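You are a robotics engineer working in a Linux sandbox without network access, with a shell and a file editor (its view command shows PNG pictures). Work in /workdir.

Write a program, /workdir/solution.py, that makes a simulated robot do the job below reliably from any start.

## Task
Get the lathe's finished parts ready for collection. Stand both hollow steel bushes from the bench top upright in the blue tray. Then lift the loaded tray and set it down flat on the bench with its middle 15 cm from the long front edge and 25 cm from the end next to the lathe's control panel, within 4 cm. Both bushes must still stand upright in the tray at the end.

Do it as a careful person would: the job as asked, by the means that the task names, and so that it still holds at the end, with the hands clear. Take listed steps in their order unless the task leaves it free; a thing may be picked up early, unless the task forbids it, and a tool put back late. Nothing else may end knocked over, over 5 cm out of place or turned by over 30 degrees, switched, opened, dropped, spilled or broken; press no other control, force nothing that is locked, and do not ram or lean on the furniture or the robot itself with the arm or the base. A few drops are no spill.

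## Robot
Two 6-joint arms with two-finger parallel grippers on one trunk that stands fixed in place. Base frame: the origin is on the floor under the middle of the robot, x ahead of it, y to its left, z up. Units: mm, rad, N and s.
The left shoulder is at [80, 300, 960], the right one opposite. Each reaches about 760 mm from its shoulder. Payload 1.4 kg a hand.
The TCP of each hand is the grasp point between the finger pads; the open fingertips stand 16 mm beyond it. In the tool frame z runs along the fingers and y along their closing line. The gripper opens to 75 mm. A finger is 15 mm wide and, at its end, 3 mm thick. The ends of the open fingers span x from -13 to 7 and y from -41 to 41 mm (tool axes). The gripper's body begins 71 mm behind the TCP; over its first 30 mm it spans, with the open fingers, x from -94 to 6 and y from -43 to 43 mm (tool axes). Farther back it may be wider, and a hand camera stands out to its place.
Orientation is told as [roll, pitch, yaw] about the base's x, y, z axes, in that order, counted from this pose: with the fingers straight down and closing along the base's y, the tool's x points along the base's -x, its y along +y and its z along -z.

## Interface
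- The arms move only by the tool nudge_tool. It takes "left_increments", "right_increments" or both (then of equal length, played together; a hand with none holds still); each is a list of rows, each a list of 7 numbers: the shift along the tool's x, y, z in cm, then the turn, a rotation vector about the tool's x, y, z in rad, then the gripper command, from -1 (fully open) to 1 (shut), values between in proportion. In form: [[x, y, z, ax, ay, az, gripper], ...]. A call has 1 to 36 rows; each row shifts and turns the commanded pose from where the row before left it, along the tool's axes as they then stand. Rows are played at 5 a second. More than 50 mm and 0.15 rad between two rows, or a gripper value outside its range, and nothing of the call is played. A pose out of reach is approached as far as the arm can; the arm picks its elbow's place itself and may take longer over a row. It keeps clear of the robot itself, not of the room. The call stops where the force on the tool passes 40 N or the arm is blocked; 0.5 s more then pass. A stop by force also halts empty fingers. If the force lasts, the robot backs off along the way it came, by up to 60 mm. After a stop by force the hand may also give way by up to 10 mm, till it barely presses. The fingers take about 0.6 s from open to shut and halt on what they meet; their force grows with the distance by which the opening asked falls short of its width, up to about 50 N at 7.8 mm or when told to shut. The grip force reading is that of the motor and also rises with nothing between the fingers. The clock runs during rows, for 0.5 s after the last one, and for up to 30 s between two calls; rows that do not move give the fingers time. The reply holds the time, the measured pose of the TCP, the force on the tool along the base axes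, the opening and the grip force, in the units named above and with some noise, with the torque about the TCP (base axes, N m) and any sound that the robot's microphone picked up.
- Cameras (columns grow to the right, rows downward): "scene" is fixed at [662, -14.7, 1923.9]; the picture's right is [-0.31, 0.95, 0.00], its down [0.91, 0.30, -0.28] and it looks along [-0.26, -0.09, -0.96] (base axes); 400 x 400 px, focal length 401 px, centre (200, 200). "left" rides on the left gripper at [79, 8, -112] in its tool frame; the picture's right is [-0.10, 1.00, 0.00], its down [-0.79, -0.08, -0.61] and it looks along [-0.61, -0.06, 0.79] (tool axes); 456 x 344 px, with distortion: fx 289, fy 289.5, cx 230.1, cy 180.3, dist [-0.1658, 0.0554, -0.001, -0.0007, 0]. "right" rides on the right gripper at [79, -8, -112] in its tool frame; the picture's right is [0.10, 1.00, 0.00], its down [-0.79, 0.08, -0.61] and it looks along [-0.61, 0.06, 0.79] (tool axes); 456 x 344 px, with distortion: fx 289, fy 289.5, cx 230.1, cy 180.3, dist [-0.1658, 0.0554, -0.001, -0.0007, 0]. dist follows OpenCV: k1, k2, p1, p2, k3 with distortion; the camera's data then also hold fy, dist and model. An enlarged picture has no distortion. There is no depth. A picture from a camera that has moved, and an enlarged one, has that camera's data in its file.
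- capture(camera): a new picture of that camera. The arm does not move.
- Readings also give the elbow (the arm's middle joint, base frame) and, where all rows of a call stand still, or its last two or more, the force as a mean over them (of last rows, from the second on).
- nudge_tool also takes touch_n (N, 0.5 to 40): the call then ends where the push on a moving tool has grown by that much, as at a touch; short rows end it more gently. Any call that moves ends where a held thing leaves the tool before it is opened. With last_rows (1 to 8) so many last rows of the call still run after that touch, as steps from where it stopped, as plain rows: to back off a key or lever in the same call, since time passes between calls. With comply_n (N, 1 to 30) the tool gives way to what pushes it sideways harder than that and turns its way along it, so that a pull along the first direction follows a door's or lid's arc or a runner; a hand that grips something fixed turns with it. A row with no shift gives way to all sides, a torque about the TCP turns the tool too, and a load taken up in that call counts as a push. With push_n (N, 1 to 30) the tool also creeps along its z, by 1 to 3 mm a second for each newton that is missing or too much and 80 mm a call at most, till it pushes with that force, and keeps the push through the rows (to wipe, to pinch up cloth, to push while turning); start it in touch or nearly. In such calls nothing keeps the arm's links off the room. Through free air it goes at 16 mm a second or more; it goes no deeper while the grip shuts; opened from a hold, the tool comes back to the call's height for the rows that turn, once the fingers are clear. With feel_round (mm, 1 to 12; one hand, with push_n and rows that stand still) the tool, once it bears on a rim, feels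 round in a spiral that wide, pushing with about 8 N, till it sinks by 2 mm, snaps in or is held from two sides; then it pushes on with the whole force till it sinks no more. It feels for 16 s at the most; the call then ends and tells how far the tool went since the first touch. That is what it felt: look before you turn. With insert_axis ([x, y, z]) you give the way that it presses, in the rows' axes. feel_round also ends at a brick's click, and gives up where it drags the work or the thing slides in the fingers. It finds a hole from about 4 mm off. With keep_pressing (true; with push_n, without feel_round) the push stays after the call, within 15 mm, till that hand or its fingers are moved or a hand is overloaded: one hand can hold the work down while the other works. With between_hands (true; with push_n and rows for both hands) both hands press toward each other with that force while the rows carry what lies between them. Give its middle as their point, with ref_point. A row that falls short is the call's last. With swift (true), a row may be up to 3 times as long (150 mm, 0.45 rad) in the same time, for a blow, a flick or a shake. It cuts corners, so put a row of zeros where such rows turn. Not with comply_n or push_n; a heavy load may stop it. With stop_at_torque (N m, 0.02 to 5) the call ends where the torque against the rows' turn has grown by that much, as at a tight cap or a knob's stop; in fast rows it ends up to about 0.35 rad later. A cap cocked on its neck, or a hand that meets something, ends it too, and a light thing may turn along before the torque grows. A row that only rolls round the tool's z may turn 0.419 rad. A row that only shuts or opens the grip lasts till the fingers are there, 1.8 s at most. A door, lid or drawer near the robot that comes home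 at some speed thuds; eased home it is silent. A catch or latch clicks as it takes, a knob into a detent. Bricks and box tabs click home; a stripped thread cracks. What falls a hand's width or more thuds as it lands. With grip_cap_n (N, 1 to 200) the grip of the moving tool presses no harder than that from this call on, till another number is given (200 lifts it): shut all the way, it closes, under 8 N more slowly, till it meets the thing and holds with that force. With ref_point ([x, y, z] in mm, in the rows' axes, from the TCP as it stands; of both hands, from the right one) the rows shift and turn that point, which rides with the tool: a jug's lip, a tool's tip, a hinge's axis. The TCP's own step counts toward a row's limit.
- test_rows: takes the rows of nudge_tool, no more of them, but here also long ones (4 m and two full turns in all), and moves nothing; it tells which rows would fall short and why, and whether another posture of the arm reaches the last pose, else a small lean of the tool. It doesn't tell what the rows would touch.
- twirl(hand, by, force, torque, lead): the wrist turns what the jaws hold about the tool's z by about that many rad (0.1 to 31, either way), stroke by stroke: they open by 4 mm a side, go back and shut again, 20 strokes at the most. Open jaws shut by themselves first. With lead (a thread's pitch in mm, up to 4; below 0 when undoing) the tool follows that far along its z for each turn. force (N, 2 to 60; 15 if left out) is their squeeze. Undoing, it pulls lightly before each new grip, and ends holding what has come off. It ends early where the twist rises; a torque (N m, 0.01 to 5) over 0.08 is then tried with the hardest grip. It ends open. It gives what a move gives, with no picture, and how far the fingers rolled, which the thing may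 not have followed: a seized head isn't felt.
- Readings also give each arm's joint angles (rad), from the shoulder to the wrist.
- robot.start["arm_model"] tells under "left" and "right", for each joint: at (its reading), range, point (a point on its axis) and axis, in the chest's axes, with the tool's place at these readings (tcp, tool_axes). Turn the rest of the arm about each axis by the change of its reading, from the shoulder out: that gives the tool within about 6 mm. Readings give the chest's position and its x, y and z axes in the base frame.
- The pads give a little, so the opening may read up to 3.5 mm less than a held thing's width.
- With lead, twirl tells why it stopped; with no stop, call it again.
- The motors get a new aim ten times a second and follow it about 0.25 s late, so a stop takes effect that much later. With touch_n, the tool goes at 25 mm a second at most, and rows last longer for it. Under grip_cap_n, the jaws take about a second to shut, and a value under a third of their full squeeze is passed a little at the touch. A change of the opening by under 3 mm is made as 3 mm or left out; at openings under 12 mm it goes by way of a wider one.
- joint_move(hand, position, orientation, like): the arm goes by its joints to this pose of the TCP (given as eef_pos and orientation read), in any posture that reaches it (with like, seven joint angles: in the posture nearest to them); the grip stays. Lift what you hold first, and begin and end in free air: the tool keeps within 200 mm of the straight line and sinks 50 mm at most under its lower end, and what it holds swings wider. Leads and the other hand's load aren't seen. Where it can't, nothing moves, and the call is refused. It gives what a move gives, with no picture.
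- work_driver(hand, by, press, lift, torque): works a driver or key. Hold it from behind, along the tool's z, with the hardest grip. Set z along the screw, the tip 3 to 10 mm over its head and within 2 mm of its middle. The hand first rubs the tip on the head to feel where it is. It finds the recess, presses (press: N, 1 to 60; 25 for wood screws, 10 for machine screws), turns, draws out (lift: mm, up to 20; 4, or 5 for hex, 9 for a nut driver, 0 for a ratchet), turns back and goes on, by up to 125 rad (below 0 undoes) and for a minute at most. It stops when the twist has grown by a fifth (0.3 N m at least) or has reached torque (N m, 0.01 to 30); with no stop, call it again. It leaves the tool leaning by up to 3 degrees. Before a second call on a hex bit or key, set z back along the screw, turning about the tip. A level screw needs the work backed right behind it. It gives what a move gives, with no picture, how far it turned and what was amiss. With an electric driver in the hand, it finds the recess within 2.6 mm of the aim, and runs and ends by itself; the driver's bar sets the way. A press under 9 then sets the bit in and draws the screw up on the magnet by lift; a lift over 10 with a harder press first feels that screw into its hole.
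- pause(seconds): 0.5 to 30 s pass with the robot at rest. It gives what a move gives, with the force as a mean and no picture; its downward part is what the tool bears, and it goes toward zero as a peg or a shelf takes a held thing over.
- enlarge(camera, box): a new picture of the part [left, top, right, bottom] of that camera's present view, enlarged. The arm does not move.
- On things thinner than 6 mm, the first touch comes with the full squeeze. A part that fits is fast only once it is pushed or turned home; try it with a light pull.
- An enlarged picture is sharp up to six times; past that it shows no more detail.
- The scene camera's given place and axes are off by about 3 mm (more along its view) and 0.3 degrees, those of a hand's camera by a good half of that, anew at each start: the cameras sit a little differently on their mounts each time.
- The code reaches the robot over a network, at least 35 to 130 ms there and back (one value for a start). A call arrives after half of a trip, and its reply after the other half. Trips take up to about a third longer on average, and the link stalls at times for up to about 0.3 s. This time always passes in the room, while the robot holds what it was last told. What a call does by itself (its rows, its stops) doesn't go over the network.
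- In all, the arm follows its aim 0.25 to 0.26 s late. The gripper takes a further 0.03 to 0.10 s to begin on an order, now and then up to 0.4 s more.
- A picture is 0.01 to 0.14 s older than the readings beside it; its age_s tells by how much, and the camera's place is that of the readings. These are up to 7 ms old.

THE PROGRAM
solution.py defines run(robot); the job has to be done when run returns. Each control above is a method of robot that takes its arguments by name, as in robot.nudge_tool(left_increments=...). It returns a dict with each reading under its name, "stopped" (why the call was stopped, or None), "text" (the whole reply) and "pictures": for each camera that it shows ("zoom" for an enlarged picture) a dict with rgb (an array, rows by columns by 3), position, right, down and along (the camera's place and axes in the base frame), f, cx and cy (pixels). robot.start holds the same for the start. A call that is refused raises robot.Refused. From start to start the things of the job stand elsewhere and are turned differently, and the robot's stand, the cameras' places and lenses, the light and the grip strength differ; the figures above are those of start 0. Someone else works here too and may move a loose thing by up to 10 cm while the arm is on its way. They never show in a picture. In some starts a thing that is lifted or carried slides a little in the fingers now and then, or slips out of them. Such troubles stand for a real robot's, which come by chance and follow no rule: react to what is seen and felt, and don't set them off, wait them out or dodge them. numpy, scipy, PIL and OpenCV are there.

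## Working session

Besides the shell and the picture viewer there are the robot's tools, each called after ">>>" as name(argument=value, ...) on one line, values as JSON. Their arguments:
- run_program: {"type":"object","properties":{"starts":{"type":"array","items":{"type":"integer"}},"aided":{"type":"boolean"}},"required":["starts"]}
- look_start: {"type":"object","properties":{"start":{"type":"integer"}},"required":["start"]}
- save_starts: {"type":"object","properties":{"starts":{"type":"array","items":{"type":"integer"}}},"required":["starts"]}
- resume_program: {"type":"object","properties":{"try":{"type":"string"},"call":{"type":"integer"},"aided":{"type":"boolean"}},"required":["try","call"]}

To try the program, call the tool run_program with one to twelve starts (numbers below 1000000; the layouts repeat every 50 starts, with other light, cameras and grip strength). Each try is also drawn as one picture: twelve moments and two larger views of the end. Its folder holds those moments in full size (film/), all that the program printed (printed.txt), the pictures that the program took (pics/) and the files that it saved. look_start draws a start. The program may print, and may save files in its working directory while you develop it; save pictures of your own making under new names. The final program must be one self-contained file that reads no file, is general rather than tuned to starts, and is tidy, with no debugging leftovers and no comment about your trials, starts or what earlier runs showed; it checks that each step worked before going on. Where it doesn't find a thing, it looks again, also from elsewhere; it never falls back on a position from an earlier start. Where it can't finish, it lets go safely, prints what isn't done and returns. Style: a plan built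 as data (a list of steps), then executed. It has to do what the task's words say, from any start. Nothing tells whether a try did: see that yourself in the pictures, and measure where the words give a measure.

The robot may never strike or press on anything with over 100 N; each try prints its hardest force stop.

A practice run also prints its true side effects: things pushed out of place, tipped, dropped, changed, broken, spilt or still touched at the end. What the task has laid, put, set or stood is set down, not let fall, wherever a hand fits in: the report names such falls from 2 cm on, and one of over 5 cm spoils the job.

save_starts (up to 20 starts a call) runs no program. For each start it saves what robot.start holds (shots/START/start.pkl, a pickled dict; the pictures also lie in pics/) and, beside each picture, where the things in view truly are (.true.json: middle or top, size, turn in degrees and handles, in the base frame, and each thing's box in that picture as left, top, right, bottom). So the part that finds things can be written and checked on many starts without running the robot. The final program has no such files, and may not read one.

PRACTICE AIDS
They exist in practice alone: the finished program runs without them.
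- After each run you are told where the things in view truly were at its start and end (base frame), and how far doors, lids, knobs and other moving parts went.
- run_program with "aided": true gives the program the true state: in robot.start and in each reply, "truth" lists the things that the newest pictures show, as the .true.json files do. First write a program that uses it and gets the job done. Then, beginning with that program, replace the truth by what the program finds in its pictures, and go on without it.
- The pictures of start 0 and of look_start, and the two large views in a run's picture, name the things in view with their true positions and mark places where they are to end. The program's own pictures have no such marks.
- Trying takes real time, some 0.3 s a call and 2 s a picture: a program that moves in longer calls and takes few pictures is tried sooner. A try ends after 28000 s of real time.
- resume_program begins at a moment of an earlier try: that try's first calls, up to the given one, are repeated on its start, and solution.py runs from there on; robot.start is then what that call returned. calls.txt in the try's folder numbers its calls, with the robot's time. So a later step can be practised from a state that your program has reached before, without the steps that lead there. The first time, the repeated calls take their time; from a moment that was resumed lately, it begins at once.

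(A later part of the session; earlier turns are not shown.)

```bash
cd /workdir && cat src/e_plan.py
```

```text
# ---------------------------------------------------------------- what is on the bench, and how to get at it

GRIP_HEIGHT, BUSH_OPENING, WALL_OPENING = 29.0, 54.0, 38.0
LOW_LIFT, HIGH_LIFT, TRAY_LIFT = 20.0, 44.0, 36.0
CLUTTER_HEIGHT, EASY_REACH, PRESS = 28.0, 620.0, 14.0
LEAST_ELBOW = 0.56  # rad; a straighter elbow gains no reach

Hold = namedtuple("Hold", "cost arm offset axes width")  # offset: from the bush's middle to the TCP
Move = namedtuple("Move", "cost bush hold goal axes")
Pull = namedtuple("Pull", "cost arm side offset axes stroke")
Carry = namedtuple("Carry", "cost arm point axes inward end_axes spots loose")


def cheapest(options):
    """The option of least cost; None where none can be done."""
    return min((option for option in options if option and np.isfinite(option.cost)), key=lambda option: option.cost, default=None)


@lru_cache
def hand_shape(hand, *openings):
    """Balls, as middles in the tool frame and radii, that stand for the fingers, the gripper's body and its camera."""
    fingers = [finger_points(opening, side) for opening in openings for side in (1, -1)]
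    points = np.vstack(fingers + [grid((6, -44, -94), (-43, 0, 43), (-71, -101))])
    camera = [[85, 8 * SIDE[hand], -120], [65, 4 * SIDE[hand], -122], [40, 0, -125]]
    return np.vstack([points, camera]), np.append(np.zeros(len(points)), [13, 11, 11])


def strain(q):
    """Cost of a posture: high near full stretch and near the joints' limits."""
    if q is None or q[2] < LEAST_ELBOW:
        return np.inf
    beyond = np.maximum([(1.0 - q[2]) / 0.2, (abs(q[3]) - 1.3) / 0.1, (abs(q[5]) - 1.7) / 0.15, (q[2] - 2.4) / 0.15], 0)
    return (beyond ** 2).sum() + 0.5 * (q[4] - np.pi / 2) ** 2 + 0.2 * q[5] ** 2


def stand_off(p, R):
    """Where a hand begins its approach to a grip at this pose."""
    return p + 25 * UP - 70 * R[:, 2]


def lifting_strain(arm, p, R):
    """Cost of the postures in which a hand comes to a thing at this pose, takes or leaves it and has it lifted."""
    low = strain(arm.joints(p, R))
    if not np.isfinite(low) or arm.joints(stand_off(p, R) + 8 * UP, R) is None:
        return np.inf
    return max(low, strain(arm.joints(p + (HIGH_LIFT + 20) * UP, R)))


def tray_points(middle, axes):
    """Points all over the tray's underside."""
    return middle + grid(np.linspace(-1, 1, 11), np.linspace(-1, 1, 8), [0]) * np.append(TRAY_HALF, 0) @ axes.T


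class Bench:
    """The bench and the things on it, as last seen."""

    def __init__(self):
        self.tray, self.tray_axes, self.bushes = None, None, []
        self.front, self.back, self.goal = None, None, None
        self.clutter, self.failed = np.full(MAP_SHAPE, 99.0), []

    def but(self, **changed):
        """The same bench with other things on it."""
        other = copy(self)
        vars(other).update(changed)
        return other

    def without(self, bush):
        return self.but(bushes=[other for other in self.bushes if other is not bush])

    def in_tray_frame(self, points):
        return (points - self.tray) @ self.tray_axes

    def over_tray(self, point):
        return bool((np.abs(self.in_tray_frame(point)[:2]) < TRAY_HALF).all())

    def ground(self, point):
        """The point on the bench or on the tray's floor under a point."""
        return np.append(point[:2], BENCH_Z + TRAY_FLOOR * self.over_tray(point))

    def loaded(self):
        return [bush for bush in self.bushes if bush.upright and self.over_tray(bush.middle)]

    def place_tray(self, middle, yaw):
        """Note where the tray is now; what stood in it has come along."""
        middle, axes = np.append(middle[:2], BENCH_Z), turn(yaw * UP)
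        if self.tray is not None and axes[:, 0] @ self.tray_axes[:, 0] < 0:
            axes = turn((yaw + np.pi) * UP)
        for bush in self.loaded():
            bush.middle = middle + axes @ self.in_tray_frame(bush.middle)
        self.tray, self.tray_axes = middle, axes

    def map_clutter(self, view, likeness):
        """Map the distance to all that lies on the bench besides the tray and the bushes."""
        points = map_points(BENCH_Z)
        taken = (np.nan_to_num(likeness, nan=1) < 0.3) & ((points - self.front) @ self.back > 20)
        for share in (0, 0.5, 1):
            level = points + (view["position"] - points) * share * BUSH_HEIGHT / (view["position"][2] - BENCH_Z)
            taken &= (np.abs(self.in_tray_frame(level)[..., :2]) > TRAY_HALF + 7).any(-1)
            for bush in self.bushes:
                taken &= np.linalg.norm((level - bush.middle)[..., :2], axis=-1) > (28 if bush.upright else 36)
        self.clutter = ndimage.distance_transform_edt(~ndimage.binary_opening(taken)) * MAP_STEP

    # -- room

    def obstacles(self, points):
        """For each kind of obstacle, its level distances from the points and the height of its top."""
        found = [(np.nan_to_num(map_values(self.clutter, points), nan=99), BENCH_Z + CLUTTER_HEIGHT)]
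        if self.tray is not None:
            beyond = np.abs(self.in_tray_frame(points)[..., :2]) - TRAY_HALF
            wall = np.maximum(np.linalg.norm(np.maximum(beyond, 0), axis=-1), -beyond.max(-1) - TRAY_WALL)
            found.append((wall, BENCH_Z + TRAY_HEIGHT))
        for bush in self.bushes:
            radius = BUSH_RADIUS + 1 if bush.upright else 26
            found.append((np.linalg.norm((points - bush.middle)[..., :2], axis=-1) - radius, bush.middle[2] + BUSH_HEIGHT / 2))
        return found

    def distances(self, points):
        """For each kind of obstacle, its distances from the points."""
        return np.array([np.hypot(np.maximum(gap, 0), np.maximum(points[..., 2] - top, 0)) for gap, top in self.obstacles(points)])

    def gaps(self, points):
        """Distances of points from the nearest obstacle."""
        return self.distances(points).min(0)

    def in_sight(self, eye, points):
        """Which of the points no wall of the tray hides from eye."""
        rays = points[:, None] + (eye - points)[:, None] * np.linspace(0, 1, 60)[:, None] ** 2
        inside = (np.abs(self.in_tray_frame(rays)[..., :2]) < TRAY_HALF).all(-1)
        return ~(np.diff(inside) & (rays[:, 1:, 2] < BENCH_Z + TRAY_HEIGHT)).any(1)

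    def crowding(self, arm, p, R, *openings):
        """Cost of a pose of a hand by how near it comes to the bench, the things on it and poses that have failed."""
        shape, radii = hand_shape(arm.hand, *openings)
        points = p + shape @ R.T
        gaps = np.append((self.distances(points) - radii).min(1), (points[:, 2] - BENCH_Z - radii)[shape[:, 2] < -30].min())
        cost = ((np.maximum(24 - gaps, 0) / 7) ** 3 + 4 * np.maximum(6 - gaps, 0) ** 2).sum()
        for hand, place, axes in self.failed:
            cost += 10 * (hand == arm.hand) * np.exp(-((p - place) ** 2).sum() / 900 - ((R - axes) ** 2).sum() / 0.2)
        return cost

    def way(self, arm, start, end, load, lift):
        """Poses that carry a load, given as points in the tool frame, from over one pose to over another.

        The load stays lift above the bench, and higher only where it or the hand has to pass over something.
        """
        shape, radii = hand_shape(arm.hand, 2 * BUSH_RADIUS)
        shape, radii = np.vstack([shape, load]), np.append(radii, np.zeros(len(load)))
        count = step_count(start, end, 50, 0.35)
        poses, heights = [start] + between(start, end, 3 * count), []
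        for p, R in poses:
            points = p + shape @ R.T
            floor = np.max([np.where(gap - radii < 14, top + 13, BENCH_Z + lift) for gap, top in self.obstacles(points)], 0)
            heights.append(p[2] + (np.maximum(floor, BENCH_Z + lift) + radii - points[:, 2]).max())
        heights = ndimage.maximum_filter1d(heights, 5, mode="nearest")
        return [(np.append(p[:2], z), R) for (p, R), z in zip(poses[::3], heights[::3])]

    # -- standing bushes

    def best_hold(self, arm, bush, lean):
        """The best heading at which to take or leave an upright bush."""
        best, offset = None, (GRIP_HEIGHT - BUSH_HEIGHT / 2) * UP
        p = bush.middle + offset
        for yaw in bearing(arm.hand, p)[0] + np.radians(np.arange(-60, 61, 10)):
            R = tool_frame(yaw, lean)
            cost = lifting_strain(arm, p, R)
            if cost < (best.cost if best else np.inf):
                cost += max(self.crowding(arm, p - back * R[:, 2], R, BUSH_OPENING, 2 * BUSH_RADIUS + 6) for back in (0, 20))
                best = cheapest([best, Hold(cost, arm, offset, R, 2 * BUSH_RADIUS)])
        return best

    def best_spot(self, bush, hold, spots):
        """The best move of a bush that is held like this to one of these spots in the tray."""
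        rest, moves = self.without(bush), []
        for spot in spots:
            goal = Bush.standing(self.tray + self.tray_axes @ spot)
            leave = rest.best_hold(hold.arm, goal, np.arccos(-hold.axes[2, 2]))
            if leave:
                way = np.linspace(bush.middle, goal.middle, 30)
                blocked = any(np.linalg.norm((way - other.middle)[:, :2], axis=1).min() < 58 for other in rest.bushes)
                cost = hold.cost + leave.cost + 4 * blocked + np.linalg.norm(way[-1] - way[0]) / 100
                moves.append(Move(cost, bush, hold, goal, leave.axes))
        return cheapest(moves)

    def plan_loading(self, arms, bush, spots):
        """The best arm, lean and heading for taking a standing bush into the tray."""
        moves = []
        for arm, lean in product(arms, np.radians(np.arange(20, 58, 2.5))):
            hold = self.without(bush).best_hold(arm, bush, lean)
            if hold:
                moves.append(self.best_spot(bush, hold._replace(cost=hold.cost + ((lean - 0.6) / 0.3) ** 2), spots))
        return cheapest(moves)

    def way_to_go(self):
        """Map of how far a bush has still to slide, round all that is in the way, to where it is easily gripped."""
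        points = map_points(BENCH_Z)[::2, ::2]
        gaps = np.minimum(self.gaps(points), (points - self.front) @ self.back)
        reach = np.min([np.linalg.norm((points - arm_root(hand))[..., :2], axis=-1) for hand in SIDE], 0)
        to_go, toll = np.where((reach < EASY_REACH) & (gaps > 40), 0.0, 3000), (np.maximum(48 - gaps, 0) / 10) ** 3
        for _ in range(80):
            to_go = np.minimum(to_go, ndimage.grey_erosion(to_go, structure=-2 * MAP_STEP * np.hypot(*np.mgrid[-1:2, -1:2])) + toll)
        return cv2.resize(to_go, MAP_SHAPE[::-1])

    def plan_pull(self, arm, bush, sides=(1, -1)):
        """The best way to lay the shut fingers, turned flat, over a far bush's top and draw it nearer.

        They should hook over its far rim. Where they fall short of that they bear on the wall beside the bore,
        and the stroke is too short to tip it over.
        """
        rest, azimuth, pulls = self.without(bush), bearing(arm.hand, bush.middle)[0], []
        for beyond, side, yaw, lean in product(np.arange(24, -15, -3), sides, (0, 0.12, 0.24), np.radians(np.arange(52, 85, 2))):
            R = tool_frame(azimuth - side * yaw, lean, side * np.pi / 2)
            offset = heading(azimuth) * beyond + UP * (bush.rims()[:, 2].max() - bush.middle[2] + 3) - FINGER_TIP * R[:, 2]
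            offset += heading(azimuth + side * np.pi / 2) * np.interp(beyond, (15, 24), (9, 3)) * bush.upright
            cost = max(strain(arm.joints(bush.middle + offset + z * UP, R)) for z in (-PRESS, 14))
            if np.isfinite(cost):
                cost += ((24 - beyond) / 3) ** 2 + ((lean - 1) / 0.15) ** 2 + rest.crowding(arm, bush.middle + offset, R, 0) / 3
                longest = 60 if (beyond > 20 and lean < 1.28) or not bush.upright else np.interp(beyond, (10, 24), (16, 36))
                pulls.append(Pull(cost, arm, side, offset, R, longest))
        best, to_go = None, rest.way_to_go()
        for pull in sorted(pulls, key=lambda pull: pull.cost)[:12]:
            for angle, length in product(np.radians(np.arange(-50, 51, 10)), pull.stroke * np.array([0.5, 0.75, 1])):
                stroke = -heading(azimuth + angle) * length
                way = np.linspace(rest.ground(bush.middle), rest.ground(bush.middle) + stroke, 7)
                gaps, left = rest.gaps(way), map_values(to_go, way)
                gain = left[0] - (left[2] + left[-1]) / 2
                if gain > length / 8 and gaps.min() >= min(gaps[0] - 1, FLANGE_RADIUS + 6):
                    cost = pull.cost + 3 * angle ** 2 - gain / 3
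                    cost += rest.crowding(arm, bush.middle + pull.offset + stroke, pull.axes, 0) / 3
                    best = cheapest([best, pull._replace(cost=cost, stroke=stroke)])
        return best

    # -- lying bushes

    def lying_holds(self, arm, bush):
        """The ways to take a lying bush from above, by its sides or by its ends."""
        rest, floor = self.without(bush), self.ground(bush.middle)[2]
        for quarter, lean, cant in product(range(4), np.radians(np.arange(-40, 51, 10)), (0, 0.22, -0.22)):
            by_ends = quarter % 2
            width = BUSH_HEIGHT if by_ends else 2 * BUSH_RADIUS
            R = tool_frame(bush.yaw + quarter * np.pi / 2, lean)
            R = turn(bush.axis * cant) @ R
            offset = bush.axis * (0 if by_ends else 6) - 4 * R[:, 2]
            lowest = (bush.middle + offset + finger_points(width + 16, np.sign(-R[2, 1]) or 1) @ R.T)[:, 2].min()
            offset -= R[:, 2] * max(floor + 3 - lowest, 0) / -R[2, 2]
            cost = np.inf if by_ends and cant else lifting_strain(arm, bush.middle + offset, R)
            if np.isfinite(cost):
                cost += rest.crowding(arm, bush.middle + offset, R, width + 16, width + 4) + 3 * by_ends + 10 * abs(cant)
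                yield Hold(cost, arm, offset, R, width)

    def free_places(self, arm, bush):
        """Points of the bench or the tray's floor with room for a bush, near this one and nearer to the arm."""
        points = map_points(BENCH_Z)[::6, ::6].reshape(-1, 3)
        points = points[(points - self.front) @ self.back > 45]
        cost = np.maximum(70 - self.without(bush).gaps(points), 0) ** 2 / 150 + np.linalg.norm(points - bush.middle, axis=1) / 50
        reach = np.linalg.norm((points - arm_root(arm.hand))[:, :2], axis=1)
        for limit in np.arange(340, 621, 40):
            ring = np.flatnonzero((reach < limit) & (reach > limit - 40))
            if len(ring):
                best = ring[np.argmin(cost[ring])]
                yield cost[best], self.ground(points[best])

    def righting_moves(self, bush, hold, places):
        """The moves that turn a lying bush, held like this, upright or so nearly that it rights itself."""
        upright = bush.frame.T
        for (cost, ground), yaw in product(places, np.radians(np.arange(0, 360, 20))):
            for tilt in [np.zeros(3)] + [heading(k * np.pi / 4) * 0.35 for k in range(8)]:
                twist = turn(tilt + 1e-9) @ turn(yaw * UP) @ upright
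                rise = BUSH_HEIGHT / 2 * np.cos(np.linalg.norm(tilt)) + FLANGE_RADIUS * np.sin(np.linalg.norm(tilt))
                yield Move(hold.cost + cost + 4 * tilt.any(), bush, hold, Bush(ground + rise * UP, twist @ bush.axis), twist @ hold.axes)

    def laying_moves(self, bush, hold, places):
        """The moves that lay a lying bush down again where it can be righted: near the arm and across its reach."""
        for (cost, ground), yaw in product(places, np.radians(np.arange(0, 360, 20))):
            azimuth, reach = bearing(hold.arm.hand, ground)
            cost += hold.cost + 14 + max(reach - 440, 0) / 8 + 10 * abs(np.cos(yaw - azimuth) + 0.2)
            for cant in (0, 0.35, -0.35, 0.7, -0.7) if hold.width == BUSH_HEIGHT else (0,):
                goal = Bush.lying(ground, yaw)
                yield Move(cost + abs(cant), bush, hold, goal, turn(goal.axis * cant) @ turn((yaw - bush.yaw) * UP) @ hold.axes)

    def plan_righting(self, arms, bush):
        """The best move that stands a lying bush up, or that lays it where that can be done."""
        rest, best = self.without(bush), None
        places = {arm: list(self.free_places(arm, bush)) for arm in arms}
        holds = sorted((hold for arm in arms for hold in self.lying_holds(arm, bush)), key=lambda hold: hold.cost)
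        for moves in (self.righting_moves, self.laying_moves):
            for hold in holds[:30]:
                if moves == self.righting_moves and (hold.width == BUSH_HEIGHT or hold.axes[:, 2] @ bush.axis > -0.15):
                    continue
                for move in moves(bush, hold, places[hold.arm]):
                    if best and move.cost > best.cost:
                        continue
                    start = bush.middle + hold.offset, hold.axes
                    end = move.goal.middle + move.axes @ hold.axes.T @ hold.offset, move.axes
                    cost = move.cost + lifting_strain(hold.arm, *end) + np.linalg.norm(turn_between(start[1], end[1]))
                    if cost < (best.cost if best else np.inf):
                        cost += rest.crowding(hold.arm, *end, hold.width + 16)
                        cost += max(lifting_strain(hold.arm, *pose) for pose in between(start, end, 6)) / 4
                        best = cheapest([best, move._replace(cost=cost)])
        return best

    # -- the tray

    def plan_carry(self, arms):
        """The best pinch on a wall for carrying the tray, in the tray's frame, with the spots for the loose bushes.

        The bushes go close to that wall, one on each side of the fingers, where their weight twists the grip least.
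        """
        carries = []
        for k in range(4):
            inward, along = -heading(k * np.pi / 2), heading((k + 1) * np.pi / 2)
            half, depth, apart = TRAY_HALF[k % 2], (62, 48)[k % 2], (37, 70)[k % 2]
            spots = [inward * (depth - half) + along * side * apart + TRAY_FLOOR * UP for side in (1, -1)]
            placed, loose = [], list(self.bushes)
            for bush in self.loaded():
                foot = self.in_tray_frame(bush.foot)
                misses = np.linalg.norm(np.array(spots) - foot, axis=1)
                if misses.min() < 30:
                    placed.append(foot)
                    spots.pop(int(np.argmin(misses)))
                    loose.remove(bush)
            weight = np.sum(placed + spots, 0) / 3
            loaded = self.but(bushes=[Bush.standing(self.tray + self.tray_axes @ foot) for foot in placed + spots])
            for offset, sense, lean, arm in product((0, -20, 20), (1, -1), np.radians(np.arange(5, 51, 5)), arms):
                point = inward * (TRAY_WALL / 2 - half) + along * (weight @ along + offset)
                point[2] = TRAY_FLOOR + 2 + FINGER_TIP * np.cos(lean) + 7 * np.sin(lean)
                axes = tool_frame((k + sense) * np.pi / 2, lean)
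                cost = (weight - point) @ inward / 6 + abs(offset) / 3 + ((lean - 0.45) / 0.3) ** 2 + 10 * len(loose)
                cost += lifting_strain(arm, self.tray + self.tray_axes @ point, self.tray_axes @ axes)
                if np.isfinite(cost):
                    cost += loaded.crowding(arm, self.tray + self.tray_axes @ point, self.tray_axes @ axes, WALL_OPENING)
                    carries.append(Carry(cost, arm, point, axes, inward, None, spots, loose))
        best, bare = None, self.but(tray=None, bushes=[])
        for carry in sorted(carries, key=lambda carry: carry.cost):
            for angle in np.radians(np.arange(-90, 91, 5)) if best is None or carry.cost < best.cost else ():
                end = turn(angle * UP) @ self.tray_axes
                cost = carry.cost + lifting_strain(carry.arm, self.goal + end @ carry.point, end @ carry.axes)
                cost += abs(angle) + np.abs(self.back @ end)[:2] @ TRAY_HALF / 25
                if cost < (best.cost if best else np.inf):
                    cost += np.maximum(15 - bare.gaps(tray_points(self.goal, end)), 0).sum() / 15
                    best = cheapest([best, carry._replace(cost=cost, end_axes=end)])
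        if best is None:
            raise Trouble("no hand can carry the tray to its place")
        return best
```

```bash
cd /workdir && cat src/a_core.py src/d_arm.py
```

```text
from collections import namedtuple
from contextlib import suppress
from copy import copy
from functools import lru_cache, partial
from itertools import product

import cv2
import numpy as np
from scipy import ndimage
from scipy.optimize import least_squares
from scipy.spatial.transform import Rotation

UP = np.array([0.0, 0.0, 1.0])
TOOL_DOWN = np.diag([-1.0, 1.0, -1.0])
SIDE = {"left": 1, "right": -1}

# Arm: shoulder offset, upper arm, forearm (across, along), wrist link, TCP in the wrist's frame.
SHOULDER, UPPER, FORE_X, FORE_Z, WRIST = 20.0, 264.0, 60.0, 245.0, 74.1
TCP_OFFSET = np.array([44.05, 0.0, 166.1])
FORE, FORE_BEND = np.hypot(FORE_X, FORE_Z), np.arctan2(FORE_X, FORE_Z)
JOINT_MIN = np.array([-2.5, -1.5, 0.44, -1.5, 0.08, -2.02])
JOINT_MAX = np.array([2.5, 2.02, 2.72, 1.5, 3.06, 2.02])


def turn(vector):
    """Rotation matrix of a rotation vector."""
    return cv2.Rodrigues(np.asarray(vector, float))[0]


def turn_between(a, b):
    """Rotation vector, in a's own axes, that takes the frame a to b."""
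    return Rotation.from_matrix(a.T @ b).as_rotvec()


def heading(angle):
    return np.array([np.cos(angle), np.sin(angle), 0.0])


def between(start, end, count):
    """So many even steps from one pose to another, the start left out."""
    twist = turn_between(start[1], end[1])
    return [(start[0] + (end[0] - start[0]) * s, start[1] @ turn(twist * s)) for s in np.arange(1, count + 1) / count]


def step_count(start, end, shift, angle):
    """How many steps of at most this shift and angle lead from one pose to another."""
    return int(max(np.linalg.norm(end[0] - start[0]) / shift, np.linalg.norm(turn_between(start[1], end[1])) / angle)) + 1


def tool_frame(yaw, lean, roll=0.0):
    """Tool axes with the fingers leaning from straight down toward the heading yaw."""
    return turn(UP * yaw) @ turn([0, -lean, 0]) @ TOOL_DOWN @ turn(UP * roll)


def arm_root(hand):
    return np.array([60.0, 300.0 * SIDE[hand], 960.0])


def bearing(hand, point):
    """Heading and level distance of a point from the arm's root."""
    d = np.asarray(point)[:2] - arm_root(hand)[:2]
    return np.arctan2(d[1], d[0]), np.hypot(*d)


def forward(hand, q):
    """TCP position and tool axes at the joint angles q."""
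    s = SIDE[hand]
    R = turn(-s * q[0] * UP)
    p = arm_root(hand) + R @ [SHOULDER, 0, 0]
    for angle, link in zip(q[1:4], ([0, 0, UPPER], [-FORE_X, 0, FORE_Z], [0, 0, WRIST])):
        R = R @ turn([0, angle, 0])
        p = p + R @ link
    R = R @ turn([-s * (q[4] - np.pi / 2), 0, 0]) @ turn(-s * q[5] * UP)
    return p + R @ TCP_OFFSET, R


def inverse(hand, p, R):
    """Joint angles, elbow up, for a pose of the TCP; None where there are none."""
    s = SIDE[hand]
    wrist = p - R @ TCP_OFFSET - arm_root(hand)
    azimuth = np.arctan2(wrist[1], wrist[0])
    local = turn(-azimuth * UP) @ R
    pitch = np.arctan2(local[0, 2], local[2, 2]) % (2 * np.pi)
    local = turn([0, -pitch, 0]) @ local
    swing = np.arctan2(-local[1, 2], local[2, 2])
    roll = np.arctan2(-local[0, 1], local[0, 0])
    r = np.hypot(*wrist[:2]) - SHOULDER - WRIST * np.sin(pitch)
    z = wrist[2] - WRIST * np.cos(pitch)
    cosine = (r * r + z * z - UPPER ** 2 - FORE ** 2) / (2 * UPPER * FORE)
    if abs(cosine) > 1:
        return None
    bend = np.arccos(cosine)
    lift = np.arctan2(r, z) - np.arctan2(FORE * np.sin(bend), UPPER + FORE * np.cos(bend))
    elbow = bend + FORE_BEND
    q = np.array([-s * azimuth, lift, elbow, pitch - lift - elbow, np.pi / 2 - s * swing, -s * roll])
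    return q if (q >= JOINT_MIN).all() and (q <= JOINT_MAX).all() else None


def project(view, points):
    """Pixel positions (array indices) of points of the base frame in a picture."""
    d = np.asarray(points, float) - view["position"]
    depth = np.maximum(d @ view["along"], 1.0)
    x, y = d @ view["right"] / depth, d @ view["down"] / depth
    if view.get("dist") is not None:
        k1, k2, p1, p2, k3 = view["dist"]
        r = np.minimum(x * x + y * y, 2.0)
        g = 1 + r * (k1 + r * (k2 + r * k3))
        x, y = x * g + 2 * p1 * x * y + p2 * (r + 2 * x * x), y * g + p1 * (r + 2 * y * y) + 2 * p2 * x * y
    return np.stack([view["cx"] + view["f"] * x, view["cy"] + view.get("fy", view["f"]) * y], -1) - 0.5


def sight_lines(view, pixels):
    """Directions in the base frame along which a picture sees these pixels."""
    fy = view.get("fy", view["f"])
    xy = (np.asarray(pixels, float) + 0.5 - [view["cx"], view["cy"]]) / [view["f"], fy]
    if view.get("dist") is not None:
        flat = cv2.undistortPoints(xy.reshape(-1, 1, 2), np.eye(3), np.asarray(view["dist"], float))
        xy = flat.reshape(xy.shape)
    return xy[..., :1] * view["right"] + xy[..., 1:] * view["down"] + view["along"]


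def onto_plane(view, pixels, z):
    lines = sight_lines(view, pixels)
    return view["position"] + lines * (z - view["position"][2]) / lines[..., 2:]


def sample(image, pixels):
    """Bilinear values of an image at an array of pixel positions; NaN outside it."""
    grid = np.asarray(pixels, np.float32).reshape(-1, pixels.shape[-2], 2)
    values = cv2.remap(image.astype(np.float32), grid, None, cv2.INTER_LINEAR,
                       borderMode=cv2.BORDER_CONSTANT, borderValue=(np.nan,) * 3)
    return values.reshape(pixels.shape[:-1] + image.shape[2:])


# ---------------------------------------------------------------- moving and looking with an arm

FULL_OPENING, FINGER_TIP, CLEAR_Z = 75.0, 16.0, 985.0


class Trouble(Exception):
    """A step cannot go on as it was begun."""


def finger_points(opening, side):
    """Points on the edges of one finger, in the tool frame."""
    points = []
    for z in np.linspace(FINGER_TIP, -64, 11):
        back, thick = np.interp(z, [-58, FINGER_TIP], [-72, -6]), np.interp(z, [-58, 0, FINGER_TIP], [25, 7, 3])
        points += [[x, side * (opening / 2 + y), z] for x in (7, back) for y in (0, thick)]
    return np.array(points)


def hide_gripper(view, p, R, opening):
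    """Mark the pixels of a hand's picture that its own gripper covers."""
    hidden = np.zeros(view["rgb"].shape[:2], np.uint8)
    body = grid((8, -94), (-66, 0, 66), (-66, -76))
    for part in (finger_points(opening, 1), finger_points(opening, -1), body):
        cv2.fillConvexPoly(hidden, cv2.convexHull(project(view, p + part @ R.T).astype(np.int32)), 1)
    view["hidden"] = ndimage.distance_transform_edt(1 - hidden) < view["f"] / 70


def zoom_box(view, point, radius):
    """Box of a camera's view that holds a ball of this radius round the point."""
    size = np.array(view["rgb"].shape[1::-1])
    half = size / size[1] * view["f"] * radius / np.linalg.norm(view["position"] - point)
    half = np.clip(half, size / 12, size / 2).astype(int)
    middle = np.clip(project(view, point), half, size - half).astype(int)
    return [*(middle - half).tolist(), *(middle + half).tolist()]


def carried(view, old, new):
    """A picture whose camera has been moved along with a frame from the pose old to new."""
    R = new[1] @ old[1].T
    return {**view, "position": new[0] + R @ (view["position"] - old[0]),
            **{axis: R @ view[axis] for axis in ("right", "down", "along")}}


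class SceneCamera:
    def __init__(self, robot):
        self.robot = robot

    def look(self, point=None, radius=None):
        """A picture, whole or enlarged round a point."""
        if point is None:
            return self.robot.capture(camera="scene")["pictures"]["scene"]
        box = zoom_box(self.robot.start["pictures"]["scene"], point, radius)
        return self.robot.enlarge(camera="scene", box=box)["pictures"]["zoom"]


class Arm:
    """One arm. Its poses are those of the true hand: the readings as corrected by what its camera has seen."""

    def __init__(self, robot, hand):
        self.robot, self.hand, self.reading = robot, hand, robot.start
        self.command = self.aim = self.read()
        self.camera = carried(robot.start["pictures"][hand], self.command, (np.zeros(3), np.eye(3)))
        self.shift, self.twist, self.trim = np.zeros(3), np.zeros(3), np.zeros((2, 3))
        self.opening, self.taken_at, self.parked, self.in_step = FULL_OPENING, None, False, False

    @property
    def width(self):
        return self.reading[self.hand + "_grip_width"]

    def read(self):
        angles = self.reading[self.hand + "_orientation"]
        return np.array(self.reading[self.hand + "_eef_pos"]), Rotation.from_euler("xyz", angles).as_matrix() @ TOOL_DOWN

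    def corrected(self, p, R, sign):
        plane = turn(UP * bearing(self.hand, p)[0])
        return p + sign * plane @ self.shift, turn(sign * plane @ self.twist) @ R

    def pose(self):
        return self.corrected(*self.read(), 1)

    def joints(self, p, R):
        return inverse(self.hand, *self.corrected(p, R, -1))

    def learn(self, seen, known, twist):
        """Correct the readings by a thing that was seen at one place, and twisted, and is known at another.

        Returns where the thing is after that, as the correction has its limits.
        """
        p = self.pose()[0]
        plane, back = turn(UP * bearing(self.hand, p)[0]), turn(-twist)
        wanted = self.shift + plane.T @ (known + back @ (p - seen) - p)
        self.shift = np.clip(wanted, -30, 30)
        self.twist = plane.T @ Rotation.from_matrix(back @ turn(plane @ self.twist)).as_rotvec()
        note("  learn", self.hand, self.shift, np.degrees(self.twist))  #DBG
        return known + plane @ (self.shift - wanted)

    def look(self, point=None, radius=None):
        """A picture of the hand's camera, whole or enlarged round a point."""
        if point is None:
            view = self.robot.capture(camera=self.hand)["pictures"][self.hand]
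        else:
            box = zoom_box(carried(self.camera, (np.zeros(3), np.eye(3)), self.pose()), point, radius)
            view = self.robot.enlarge(camera=self.hand, box=box)["pictures"]["zoom"]
        view = carried(view, self.read(), self.pose())
        hide_gripper(view, *self.pose(), self.width)
        return view

    def play(self, poses):
        """Command the poses, one a row."""
        self.parked = False
        for first in range(0, len(poses), 36):
            rows, before = [], self.command
            for p, R in poses[first:first + 36]:
                step = self.command[1].T @ (p - self.command[0]) / 10
                rows.append([*step.tolist(), *turn_between(self.command[1], R).tolist(), 1 - 2 * self.opening / FULL_OPENING])
                self.command = p, R
            try:
                self.reading = self.robot.nudge_tool(**{self.hand + "_increments": rows})
            except self.robot.Refused as refusal:
                self.command = before
                raise Trouble(f"a move was refused: {refusal}") from refusal
            if self.reading["stopped"] or "out of reach" in self.reading["text"]:
                note("  STOP", self.reading["stopped"], len(rows), "pos", self.read()[0], "cmd", self.command[0], "F", self.reading[self.hand + "_contact_force"], "q", self.reading[self.hand + "_joint angles"], inverse(self.hand, *self.command))  #DBG
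                self.command, self.aim, self.trim, self.in_step = self.read(), self.pose(), np.zeros((2, 3)), False
                raise Trouble(self.reading["stopped"] or "a pose was out of reach")

    def grip(self, opening):
        self.opening = float(min(opening, FULL_OPENING))
        self.play([self.command])
        note("  grip", opening, self.width, self.reading[self.hand + "_gripper_force"])  #DBG

    def trimmed(self, p, R):
        """The command for a pose, with as much of the trim for friction and load as stays in reach."""
        p, R = self.corrected(p, R, -1)
        for share in np.arange(0, 1.01, 0.1):
            trim = self.trim * [[1 - share, 1 - share, 1], [1, 1, 1]]
            for part in (1, 0.5, 0) if share > 0.95 else (1,):
                if inverse(self.hand, p + part * trim[0], turn(part * trim[1]) @ R) is not None:
                    self.trim = part * trim
                    return p + self.trim[0], turn(self.trim[1]) @ R
        raise Trouble("a pose is out of reach")

    def eased(self, start, end, angle):
        """Steps from one command to the next in which no joint turns by more than this; many near full stretch."""
        q = [inverse(self.hand, *pose) for pose in (start, end)]
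        if q[0] is None or q[1] is None:
            return [end]
        count = int(np.abs(q[1] - q[0]).max() / angle) + 1
        return [forward(self.hand, angles) for angles in np.linspace(*q, count + 1)[1:]]

    def line(self, p, R=None, step=25.0):
        """Move straight to a pose, by at most step a row."""
        R = self.aim[1] if R is None else R
        self.trim = self.trim @ turn(UP * (bearing(self.hand, p)[0] - bearing(self.hand, self.aim[0])[0])).T
        end = self.trimmed(p, R)
        self.aim = p, R
        poses = between(self.command, end, step_count(self.command, end, step, min(step / 200, 0.14)))
        self.play([pose for pair in zip([self.command] + poses, poses) for pose in self.eased(*pair, step / 170)])
        note("  line", self.hand, p, "miss", self.miss()[0], np.degrees(self.miss()[1]), "trim", self.trim[0], np.degrees(self.trim[1]), "q3 %.2f" % self.reading[self.hand + "_joint angles"][3])  #DBG

    def miss(self):
        """The shift and the turn that the hand lacks of its aim."""
        p, R = self.pose()
        return np.array([self.aim[0] - p, Rotation.from_matrix(self.aim[1] @ R.T).as_rotvec()])

    def settle(self, tolerance, along=(1, 1, 1), turning=False, tries=3):
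        """Trim the command till the soft joints have really brought the hand to its aim."""
        for _ in range(tries):
            miss = self.miss() * [along, [turning] * 3]
            if np.linalg.norm(miss * [[1], [100]]) < tolerance:
                break
            self.trim = np.clip(self.trim + miss, [[-40], [-0.25]], [[45], [0.25]])
            self.line(*self.aim, step=10)

    def travel(self, way, step, turning=False):
        """Carry a load from pose to pose, keeping to their heights."""
        for p, R in way:
            self.line(p, R, step)
            self.settle(5, UP, turning)

    def commanded_joints(self):
        q = inverse(self.hand, *self.command)
        read = np.delete(self.reading[self.hand + "_joint angles"], 2)
        return np.clip(read, JOINT_MIN + 0.02, JOINT_MAX - 0.02) if q is None else q

    def swing(self, q):
        """Move through free air to these joint angles, every joint evenly."""
        self.aim, self.trim = self.corrected(*forward(self.hand, q), 1), np.zeros((2, 3))
        for count in range(1, 100):
            poses = [forward(self.hand, angles) for angles in np.linspace(self.commanded_joints(), q, count + 1)[1:]]
            if all(step_count(a, b, 45, 0.14) == 1 for a, b in zip([self.command] + poses, poses)):
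                break
        self.play(poses)
        note("  sweep", self.hand, self.aim[0], "miss", self.miss()[0], "q", q)  #DBG

    def sweep(self, p, R):
        q = self.joints(p, R)
        if q is None:
            raise Trouble("a pose is out of reach")
        self.swing(q)

    def look_along(self, point, yaw):
        """Bring the hand low over a point of the bench, with its camera looking along the heading yaw."""
        poses = [(np.append(point[:2], 965), tool_frame(yaw, lean)) for lean in np.radians(np.arange(10, 51, 5))]
        self.sweep(*min(poses, key=lambda pose: strain(self.joints(*pose)) + 9 * pose[1][2, 2]))

    def park(self):
        """Go up and aside, out of the scene camera's view of the bench."""
        if self.parked:
            return
        self.shift, self.twist = np.zeros(3), np.zeros(3)
        q = self.commanded_joints()
        if forward(self.hand, q)[0][2] < CLEAR_Z - 10:
            while forward(self.hand, q)[0][2] < CLEAR_Z:
                q[1] -= 0.01
            self.swing(q)
        angle = np.radians(65) * SIDE[self.hand]
        self.sweep(arm_root(self.hand) + 270 * heading(angle) + 60 * UP, tool_frame(angle, 0.3))
        if not self.in_step:
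            p, R = self.command
            angles = Rotation.from_matrix(R @ TOOL_DOWN).as_euler("xyz")
            with suppress(self.robot.Refused):
                self.reading = self.robot.joint_move(hand=self.hand, position=p.tolist(), orientation=angles.tolist(),
                                                     like=list(self.reading[self.hand + "_joint angles"]))
        self.parked = self.in_step = True
```

>>> run_program(starts=[414,415,417,418,419,422,425,427,428,429,433,434])

```text
start 414: the program ran to its end; ended at 154 s after 121 calls; force stops 0; side effects: none; picture: runs/032_start414/film.png
truly, at the start (base frame, mm): turned bush middle [440.0, -279.0, 900.0], turned -27.0 degrees; finished parts tray top [534.0, -74.0, 882.0], turned 88.0 degrees; coolant-wet bush middle [603.0, 143.0, 900.0], turned -19.0 degrees; finished parts tray middle [534.0, -74.0, 894.0], turned 88.0 degrees; inspection bench top [690.0, -360.0, 880.0], turned -90.0 degrees; parts scale tare button middle [644.0, -495.0, 899.0], slid to -0.0 (shut 0.0, open 2.0); hex key set middle [738.0, -210.0, 894.0], turned -75.0 degrees; parts scale middle [730.0, -440.0, 889.0], turned -90.0 degrees
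truly, at the end (base frame, mm): turned bush middle [441.0, 137.0, 904.0], turned -40.0 degrees; finished parts tray top [477.0, 199.0, 882.0], turned 88.0 degrees; coolant-wet bush middle [451.0, 263.0, 904.0], turned 15.0 degrees; finished parts tray middle [477.0, 199.0, 894.0], turned 88.0 degrees; inspection bench top [690.0, -360.0, 880.0], turned -90.0 degrees; steel blank middle [432.0, -880.0, 914.0], turned -90.0 degrees
truly, parts that move: parts scale tare button slides from 0 (shut) to 2 (open) mm: -0 at the start, -0 to -0 on the way, -0 at the end; comparator plunger slides from 0 (shut) to 7 (open) mm: -0 at the start, -0 to -0 on the way, -0 at the end
Trouble: stopped in row 3 (left hand): the held thing left the tool; the commanded pose is now the measured one
Done.

start 415: the program ran to its end; ended at 180 s after 140 calls; force stops 0; side effects: none; picture: runs/032_start415/film.png
truly, at the start (base frame, mm): turned bush middle [454.0, -226.0, 900.0], turned 89.0 degrees; finished parts tray top [398.0, -60.0, 882.0], turned -90.0 degrees; coolant-wet bush middle [595.0, 172.0, 900.0], turned 168.0 degrees; finished parts tray middle [398.0, -60.0, 894.0], turned -90.0 degrees; inspection bench top [690.0, -360.0, 880.0], turned -90.0 degrees; hex key set middle [568.0, -210.0, 894.0], turned -75.0 degrees; marker pen middle [568.0, -80.0, 889.0], turned -20.0 degrees; parts scale middle [730.0, -440.0, 889.0], turned -90.0 degrees
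truly, at the end (base frame, mm): turned bush middle [450.0, 123.0, 904.0], turned 101.0 degrees; finished parts tray top [487.0, 191.0, 882.0], turned -92.0 degrees; coolant-wet bush middle [457.0, 258.0, 904.0], turned -171.0 degrees; finished parts tray middle [487.0, 191.0, 894.0], turned -92.0 degrees; inspection bench top [690.0, -360.0, 880.0], turned -90.0 degrees; steel blank middle [432.0, -880.0, 914.0], turned -90.0 degrees
truly, parts that move: comparator plunger slides from 0 (shut) to 7 (open) mm: -0 at the start, -0 to -0 on the way, -0 at the end
Trouble: the tray is no longer where it was
Done.

start 417: the program ran to its end; ended at 135 s after 108 calls; force stops 0; side effects: none; picture: runs/032_start417/film.png
truly, at the start (base frame, mm): turned bush middle [475.0, -295.0, 900.0], turned -158.0 degrees; finished parts tray top [403.0, -110.0, 882.0], turned -90.0 degrees; coolant-wet bush middle [544.0, 68.0, 900.0], turned 74.0 degrees; finished parts tray middle [403.0, -110.0, 894.0], turned -90.0 degrees; inspection bench top [690.0, -410.0, 880.0], turned -90.0 degrees; hex key set middle [573.0, -260.0, 894.0], turned -75.0 degrees; marker pen middle [573.0, -130.0, 889.0], turned -20.0 degrees; parts scale tare button middle [644.0, -545.0, 899.0], slid to -0.0 (shut 0.0, open 2.0)
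truly, at the end (base frame, mm): turned bush middle [452.0, 92.0, 904.0], turned -175.0 degrees; finished parts tray top [482.0, 159.0, 882.0], turned -89.0 degrees; coolant-wet bush middle [450.0, 227.0, 904.0], turned 113.0 degrees; finished parts tray middle [482.0, 159.0, 894.0], turned -89.0 degrees; inspection bench top [690.0, -410.0, 880.0], turned -90.0 degrees
truly, parts that move: parts scale tare button slides from 0 (shut) to 2 (open) mm: -0 at the start, -0 to -0 on the way, -0 at the end
Done.

start 418: the program ran to its end; ended at 201 s after 163 calls; force stops 0; side effects: none; picture: runs/032_start418/film.png
truly, at the start (base frame, mm): turned bush middle [363.0, -237.0, 900.0], turned 130.0 degrees; finished parts tray top [366.0, -60.0, 882.0], turned -90.0 degrees; coolant-wet bush middle [633.0, 82.0, 900.0], turned 17.0 degrees; finished parts tray middle [366.0, -60.0, 894.0], turned -90.0 degrees; inspection bench top [640.0, -360.0, 880.0], turned -90.0 degrees; hex key set middle [536.0, -210.0, 894.0], turned -75.0 degrees
truly, at the end (base frame, mm): turned bush middle [403.0, 126.0, 904.0], turned 173.0 degrees; finished parts tray top [428.0, 200.0, 882.0], turned -87.0 degrees; coolant-wet bush middle [398.0, 266.0, 904.0], turned 70.0 degrees; finished parts tray middle [428.0, 200.0, 894.0], turned -87.0 degrees; steel blank middle [382.0, -880.0, 914.0], turned -90.0 degrees; batch card middle [600.0, -620.0, 881.0], turned -86.0 degrees
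truly, parts that move: comparator plunger slides from 0 (shut) to 7 (open) mm: -0 at the start, -0 to -0 on the way, -0 at the end; parts scale tare button slides from 0 (shut) to 2 (open) mm: -0 at the start, -0 to -0 on the way, -0 at the end
Trouble: the tray is no longer where it was
Trouble: stopped in row 3 (right hand): the held thing left the tool; the commanded pose is now the measured one
Done.

start 419: the program ran to its end; ended at 137 s after 107 calls; force stops 0; side effects: none; picture: runs/032_start419/film.png
truly, at the start (base frame, mm): turned bush middle [591.0, -250.0, 900.0], turned -130.0 degrees; finished parts tray top [485.0, -70.0, 882.0], turned 3.0 degrees; coolant-wet bush middle [670.0, 97.0, 900.0], turned -2.0 degrees; finished parts tray middle [485.0, -70.0, 894.0], turned 3.0 degrees; inspection bench top [740.0, -410.0, 880.0], turned -90.0 degrees; hex key set middle [710.0, -197.0, 894.0], turned -75.0 degrees
truly, at the end (base frame, mm): turned bush middle [460.0, 174.0, 904.0], turned -40.0 degrees; finished parts tray top [526.0, 145.0, 882.0], turned 3.0 degrees; coolant-wet bush middle [590.0, 185.0, 904.0], turned -49.0 degrees; finished parts tray middle [526.0, 145.0, 894.0], turned 3.0 degrees; inspection bench top [740.0, -410.0, 880.0], turned -90.0 degrees
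truly, parts that move: comparator plunger slides from 0 (shut) to 7 (open) mm: -0 at the start, -0 to -0 on the way, -0 at the end
Done.

start 422: the program ran to its end; ended at 207 s after 165 calls; force stops 0; side effects: none; picture: runs/032_start422/film.png
truly, at the start (base frame, mm): turned bush middle [397.0, -271.0, 900.0], turned 45.0 degrees; finished parts tray top [447.0, -56.0, 882.0], turned 89.0 degrees; coolant-wet bush middle [599.0, 160.0, 900.0], turned 54.0 degrees; finished parts tray middle [447.0, -56.0, 894.0], turned 89.0 degrees; inspection bench top [690.0, -410.0, 880.0], turned -90.0 degrees; parts scale tare button middle [644.0, -545.0, 899.0], slid to -0.0 (shut 0.0, open 2.0); batch card middle [650.0, -670.0, 881.0], turned -86.0 degrees
truly, at the end (base frame, mm): turned bush middle [460.0, 81.0, 904.0], turned 24.0 degrees; finished parts tray top [484.0, 149.0, 882.0], turned 91.0 degrees; coolant-wet bush middle [454.0, 218.0, 904.0], turned 77.0 degrees; finished parts tray middle [484.0, 149.0, 894.0], turned 91.0 degrees; inspection bench top [690.0, -410.0, 880.0], turned -90.0 degrees
truly, parts that move: parts scale tare button slides from 0 (shut) to 2 (open) mm: -0 at the start, -0 to -0 on the way, -0 at the end
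Trouble: stopped in row 4 (left hand): the held thing left the tool; the commanded pose is now the measured one
Trouble: stopped in row 5 (left hand): the held thing left the tool; the commanded pose is now the measured one
Trouble: stopped in row 5 (left hand): the held thing left the tool; the commanded pose is now the measured one
Trouble: a pose was out of reach
Done.

start 425: the program ran to its end; ended at 130 s after 107 calls; force stops 0; side effects: none; picture: runs/032_start425/film.png
truly, at the start (base frame, mm): turned bush middle [547.0, -249.0, 900.0], turned -80.0 degrees; finished parts tray top [446.0, -10.0, 882.0], turned -90.0 degrees; coolant-wet bush middle [684.0, 152.0, 900.0], turned -176.0 degrees; finished parts tray middle [446.0, -10.0, 894.0], turned -90.0 degrees; inspection bench top [740.0, -310.0, 880.0], turned -90.0 degrees; hex key set middle [616.0, -160.0, 894.0], turned -75.0 degrees; marker pen middle [616.0, -30.0, 889.0], turned -20.0 degrees
truly, at the end (base frame, mm): turned bush middle [497.0, 193.0, 904.0], turned -90.0 degrees; finished parts tray top [529.0, 263.0, 882.0], turned -85.0 degrees; coolant-wet bush middle [488.0, 321.0, 904.0], turned -143.0 degrees; finished parts tray middle [529.0, 263.0, 894.0], turned -85.0 degrees; inspection bench top [740.0, -310.0, 880.0], turned -90.0 degrees
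truly, parts that move: comparator plunger slides from 0 (shut) to 7 (open) mm: -0 at the start, -0 to -0 on the way, -0 at the end
Done.

start 427: the program ran to its end; ended at 140 s after 111 calls; force stops 0; side effects: none; picture: runs/032_start427/film.png
truly, at the start (base frame, mm): turned bush middle [512.0, -329.0, 900.0], turned -6.0 degrees; finished parts tray top [415.0, -89.0, 882.0], turned 105.0 degrees; coolant-wet bush middle [644.0, 169.0, 900.0], turned 47.0 degrees; finished parts tray middle [415.0, -89.0, 894.0], turned 105.0 degrees; inspection bench top [690.0, -360.0, 880.0], turned -90.0 degrees; hex key set middle [611.0, -210.0, 894.0], turned -75.0 degrees; marker pen middle [611.0, -80.0, 889.0], turned -20.0 degrees; parts scale middle [730.0, -440.0, 889.0], turned -90.0 degrees
truly, at the end (base frame, mm): turned bush middle [447.0, 127.0, 904.0], turned -4.0 degrees; finished parts tray top [479.0, 200.0, 882.0], turned 91.0 degrees; coolant-wet bush middle [438.0, 262.0, 904.0], turned 58.0 degrees; finished parts tray middle [479.0, 200.0, 894.0], turned 91.0 degrees; inspection bench top [690.0, -360.0, 880.0], turned -90.0 degrees; steel blank middle [432.0, -880.0, 914.0], turned -90.0 degrees
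truly, parts that move: comparator plunger slides from 0 (shut) to 7 (open) mm: -0 at the start, -0 to -0 on the way, -0 at the end
Done.

start 428: the program ran to its end; ended at 124 s after 100 calls; force stops 0; side effects: none; picture: runs/032_start428/film.png
truly, at the start (base frame, mm): turned bush middle [491.0, -368.0, 900.0], turned 152.0 degrees; finished parts tray top [422.0, -62.0, 882.0], turned 63.0 degrees; coolant-wet bush middle [581.0, 132.0, 900.0], turned -48.0 degrees; finished parts tray middle [422.0, -62.0, 894.0], turned 63.0 degrees; inspection bench top [640.0, -360.0, 880.0], turned -90.0 degrees; parts scale tare button middle [594.0, -495.0, 899.0], slid to -0.0 (shut 0.0, open 2.0); batch card middle [600.0, -620.0, 881.0], turned -86.0 degrees
truly, at the end (base frame, mm): turned bush middle [398.0, 126.0, 904.0], turned -171.0 degrees; finished parts tray top [431.0, 192.0, 882.0], turned 88.0 degrees; coolant-wet bush middle [404.0, 263.0, 904.0], turned -22.0 degrees; finished parts tray middle [431.0, 192.0, 894.0], turned 88.0 degrees; inspection bench top [640.0, -360.0, 880.0], turned -90.0 degrees; steel blank middle [382.0, -880.0, 914.0], turned -90.0 degrees; parts scale tare button middle [594.0, -495.0, 899.0], slid to -0.0 (shut 0.0, open 2.0)
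truly, parts that move: parts scale tare button slides from 0 (shut) to 2 (open) mm: -0 at the start, -0 to -0 on the way, -0 at the end; comparator plunger slides from 0 (shut) to 7 (open) mm: -0 at the start, -0 to -0 on the way, -0 at the end
Done.

start 429: the program ran to its end; ended at 188 s after 137 calls; force stops 0; side effects: none; picture: runs/032_start429/film.png
truly, at the start (base frame, mm): turned bush middle [651.0, -273.0, 900.0], turned 151.0 degrees; finished parts tray top [566.0, -90.0, 882.0], turned 92.0 degrees; coolant-wet bush middle [761.0, 174.0, 900.0], turned 83.0 degrees; finished parts tray middle [566.0, -90.0, 894.0], turned 92.0 degrees; inspection bench top [690.0, -360.0, 880.0], turned -90.0 degrees; hex key set middle [737.0, -210.0, 894.0], turned -75.0 degrees; parts scale middle [730.0, -440.0, 889.0], turned -90.0 degrees
truly, at the end (base frame, mm): turned bush middle [460.0, 262.0, 904.0], turned 147.0 degrees; finished parts tray top [480.0, 195.0, 882.0], turned 82.0 degrees; coolant-wet bush middle [440.0, 122.0, 904.0], turned 32.0 degrees; finished parts tray middle [480.0, 195.0, 894.0], turned 82.0 degrees; inspection bench top [690.0, -360.0, 880.0], turned -90.0 degrees; steel blank middle [432.0, -880.0, 914.0], turned -90.0 degrees
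truly, parts that move: comparator plunger slides from 0 (shut) to 7 (open) mm: -0 at the start, -0 to -0 on the way, -0 at the end; calliper sliding jaw slides from 0 (shut) to 150 (open) mm: -0 at the start, -0 to -0 on the way, -0 at the end; parts scale tare button slides from 0 (shut) to 2 (open) mm: -0 at the start, -0 to -0 on the way, -0 at the end
Trouble: the bush is no longer where it was
Done.

start 433: the program ran to its end; ended at 169 s after 127 calls; force stops 0; side effects: none; picture: runs/032_start433/film.png
truly, at the start (base frame, mm): turned bush middle [473.0, -315.0, 900.0], turned -110.0 degrees; finished parts tray top [469.0, -101.0, 882.0], turned -98.0 degrees; coolant-wet bush middle [715.0, 109.0, 900.0], turned -78.0 degrees; finished parts tray middle [469.0, -101.0, 894.0], turned -98.0 degrees; inspection bench top [690.0, -410.0, 880.0], turned -90.0 degrees; hex key set middle [699.0, -260.0, 894.0], turned -75.0 degrees; parts scale tare button middle [644.0, -545.0, 899.0], slid to -0.0 (shut 0.0, open 2.0); marker pen middle [699.0, -130.0, 889.0], turned -20.0 degrees
truly, at the end (base frame, mm): turned bush middle [443.0, 90.0, 904.0], turned -117.0 degrees; finished parts tray top [475.0, 154.0, 882.0], turned -88.0 degrees; coolant-wet bush middle [442.0, 220.0, 904.0], turned -53.0 degrees; finished parts tray middle [475.0, 154.0, 894.0], turned -88.0 degrees; inspection bench top [690.0, -410.0, 880.0], turned -90.0 degrees
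truly, parts that move: parts scale tare button slides from 0 (shut) to 2 (open) mm: -0 at the start, -0 to -0 on the way, -0 at the end; comparator plunger slides from 0 (shut) to 7 (open) mm: -0 at the start, -0 to -0 on the way, -0 at the end; calliper sliding jaw slides from 0 (shut) to 150 (open) mm: -0 at the start, -0 to -0 on the way, -0 at the end
Done.

start 434: the program ran to its end; ended at 138 s after 108 calls; force stops 0; side effects: none; picture: runs/032_start434/film.png
truly, at the start (base frame, mm): turned bush middle [631.0, -232.0, 900.0], turned 178.0 degrees; finished parts tray top [489.0, -27.0, 882.0], turned -112.0 degrees; coolant-wet bush middle [695.0, 257.0, 900.0], turned 68.0 degrees; finished parts tray middle [489.0, -27.0, 894.0], turned -112.0 degrees; hex key set middle [710.0, -189.0, 894.0], turned -75.0 degrees
truly, at the end (base frame, mm): turned bush middle [498.0, 178.0, 904.0], turned 164.0 degrees; finished parts tray top [529.0, 245.0, 882.0], turned -89.0 degrees; coolant-wet bush middle [492.0, 310.0, 904.0], turned 87.0 degrees; finished parts tray middle [529.0, 245.0, 894.0], turned -89.0 degrees; steel blank middle [482.0, -830.0, 914.0], turned -90.0 degrees
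truly, parts that move: comparator plunger slides from 0 (shut) to 7 (open) mm: -0 at the start, -0 to -0 on the way, -0 at the end
Done.
```

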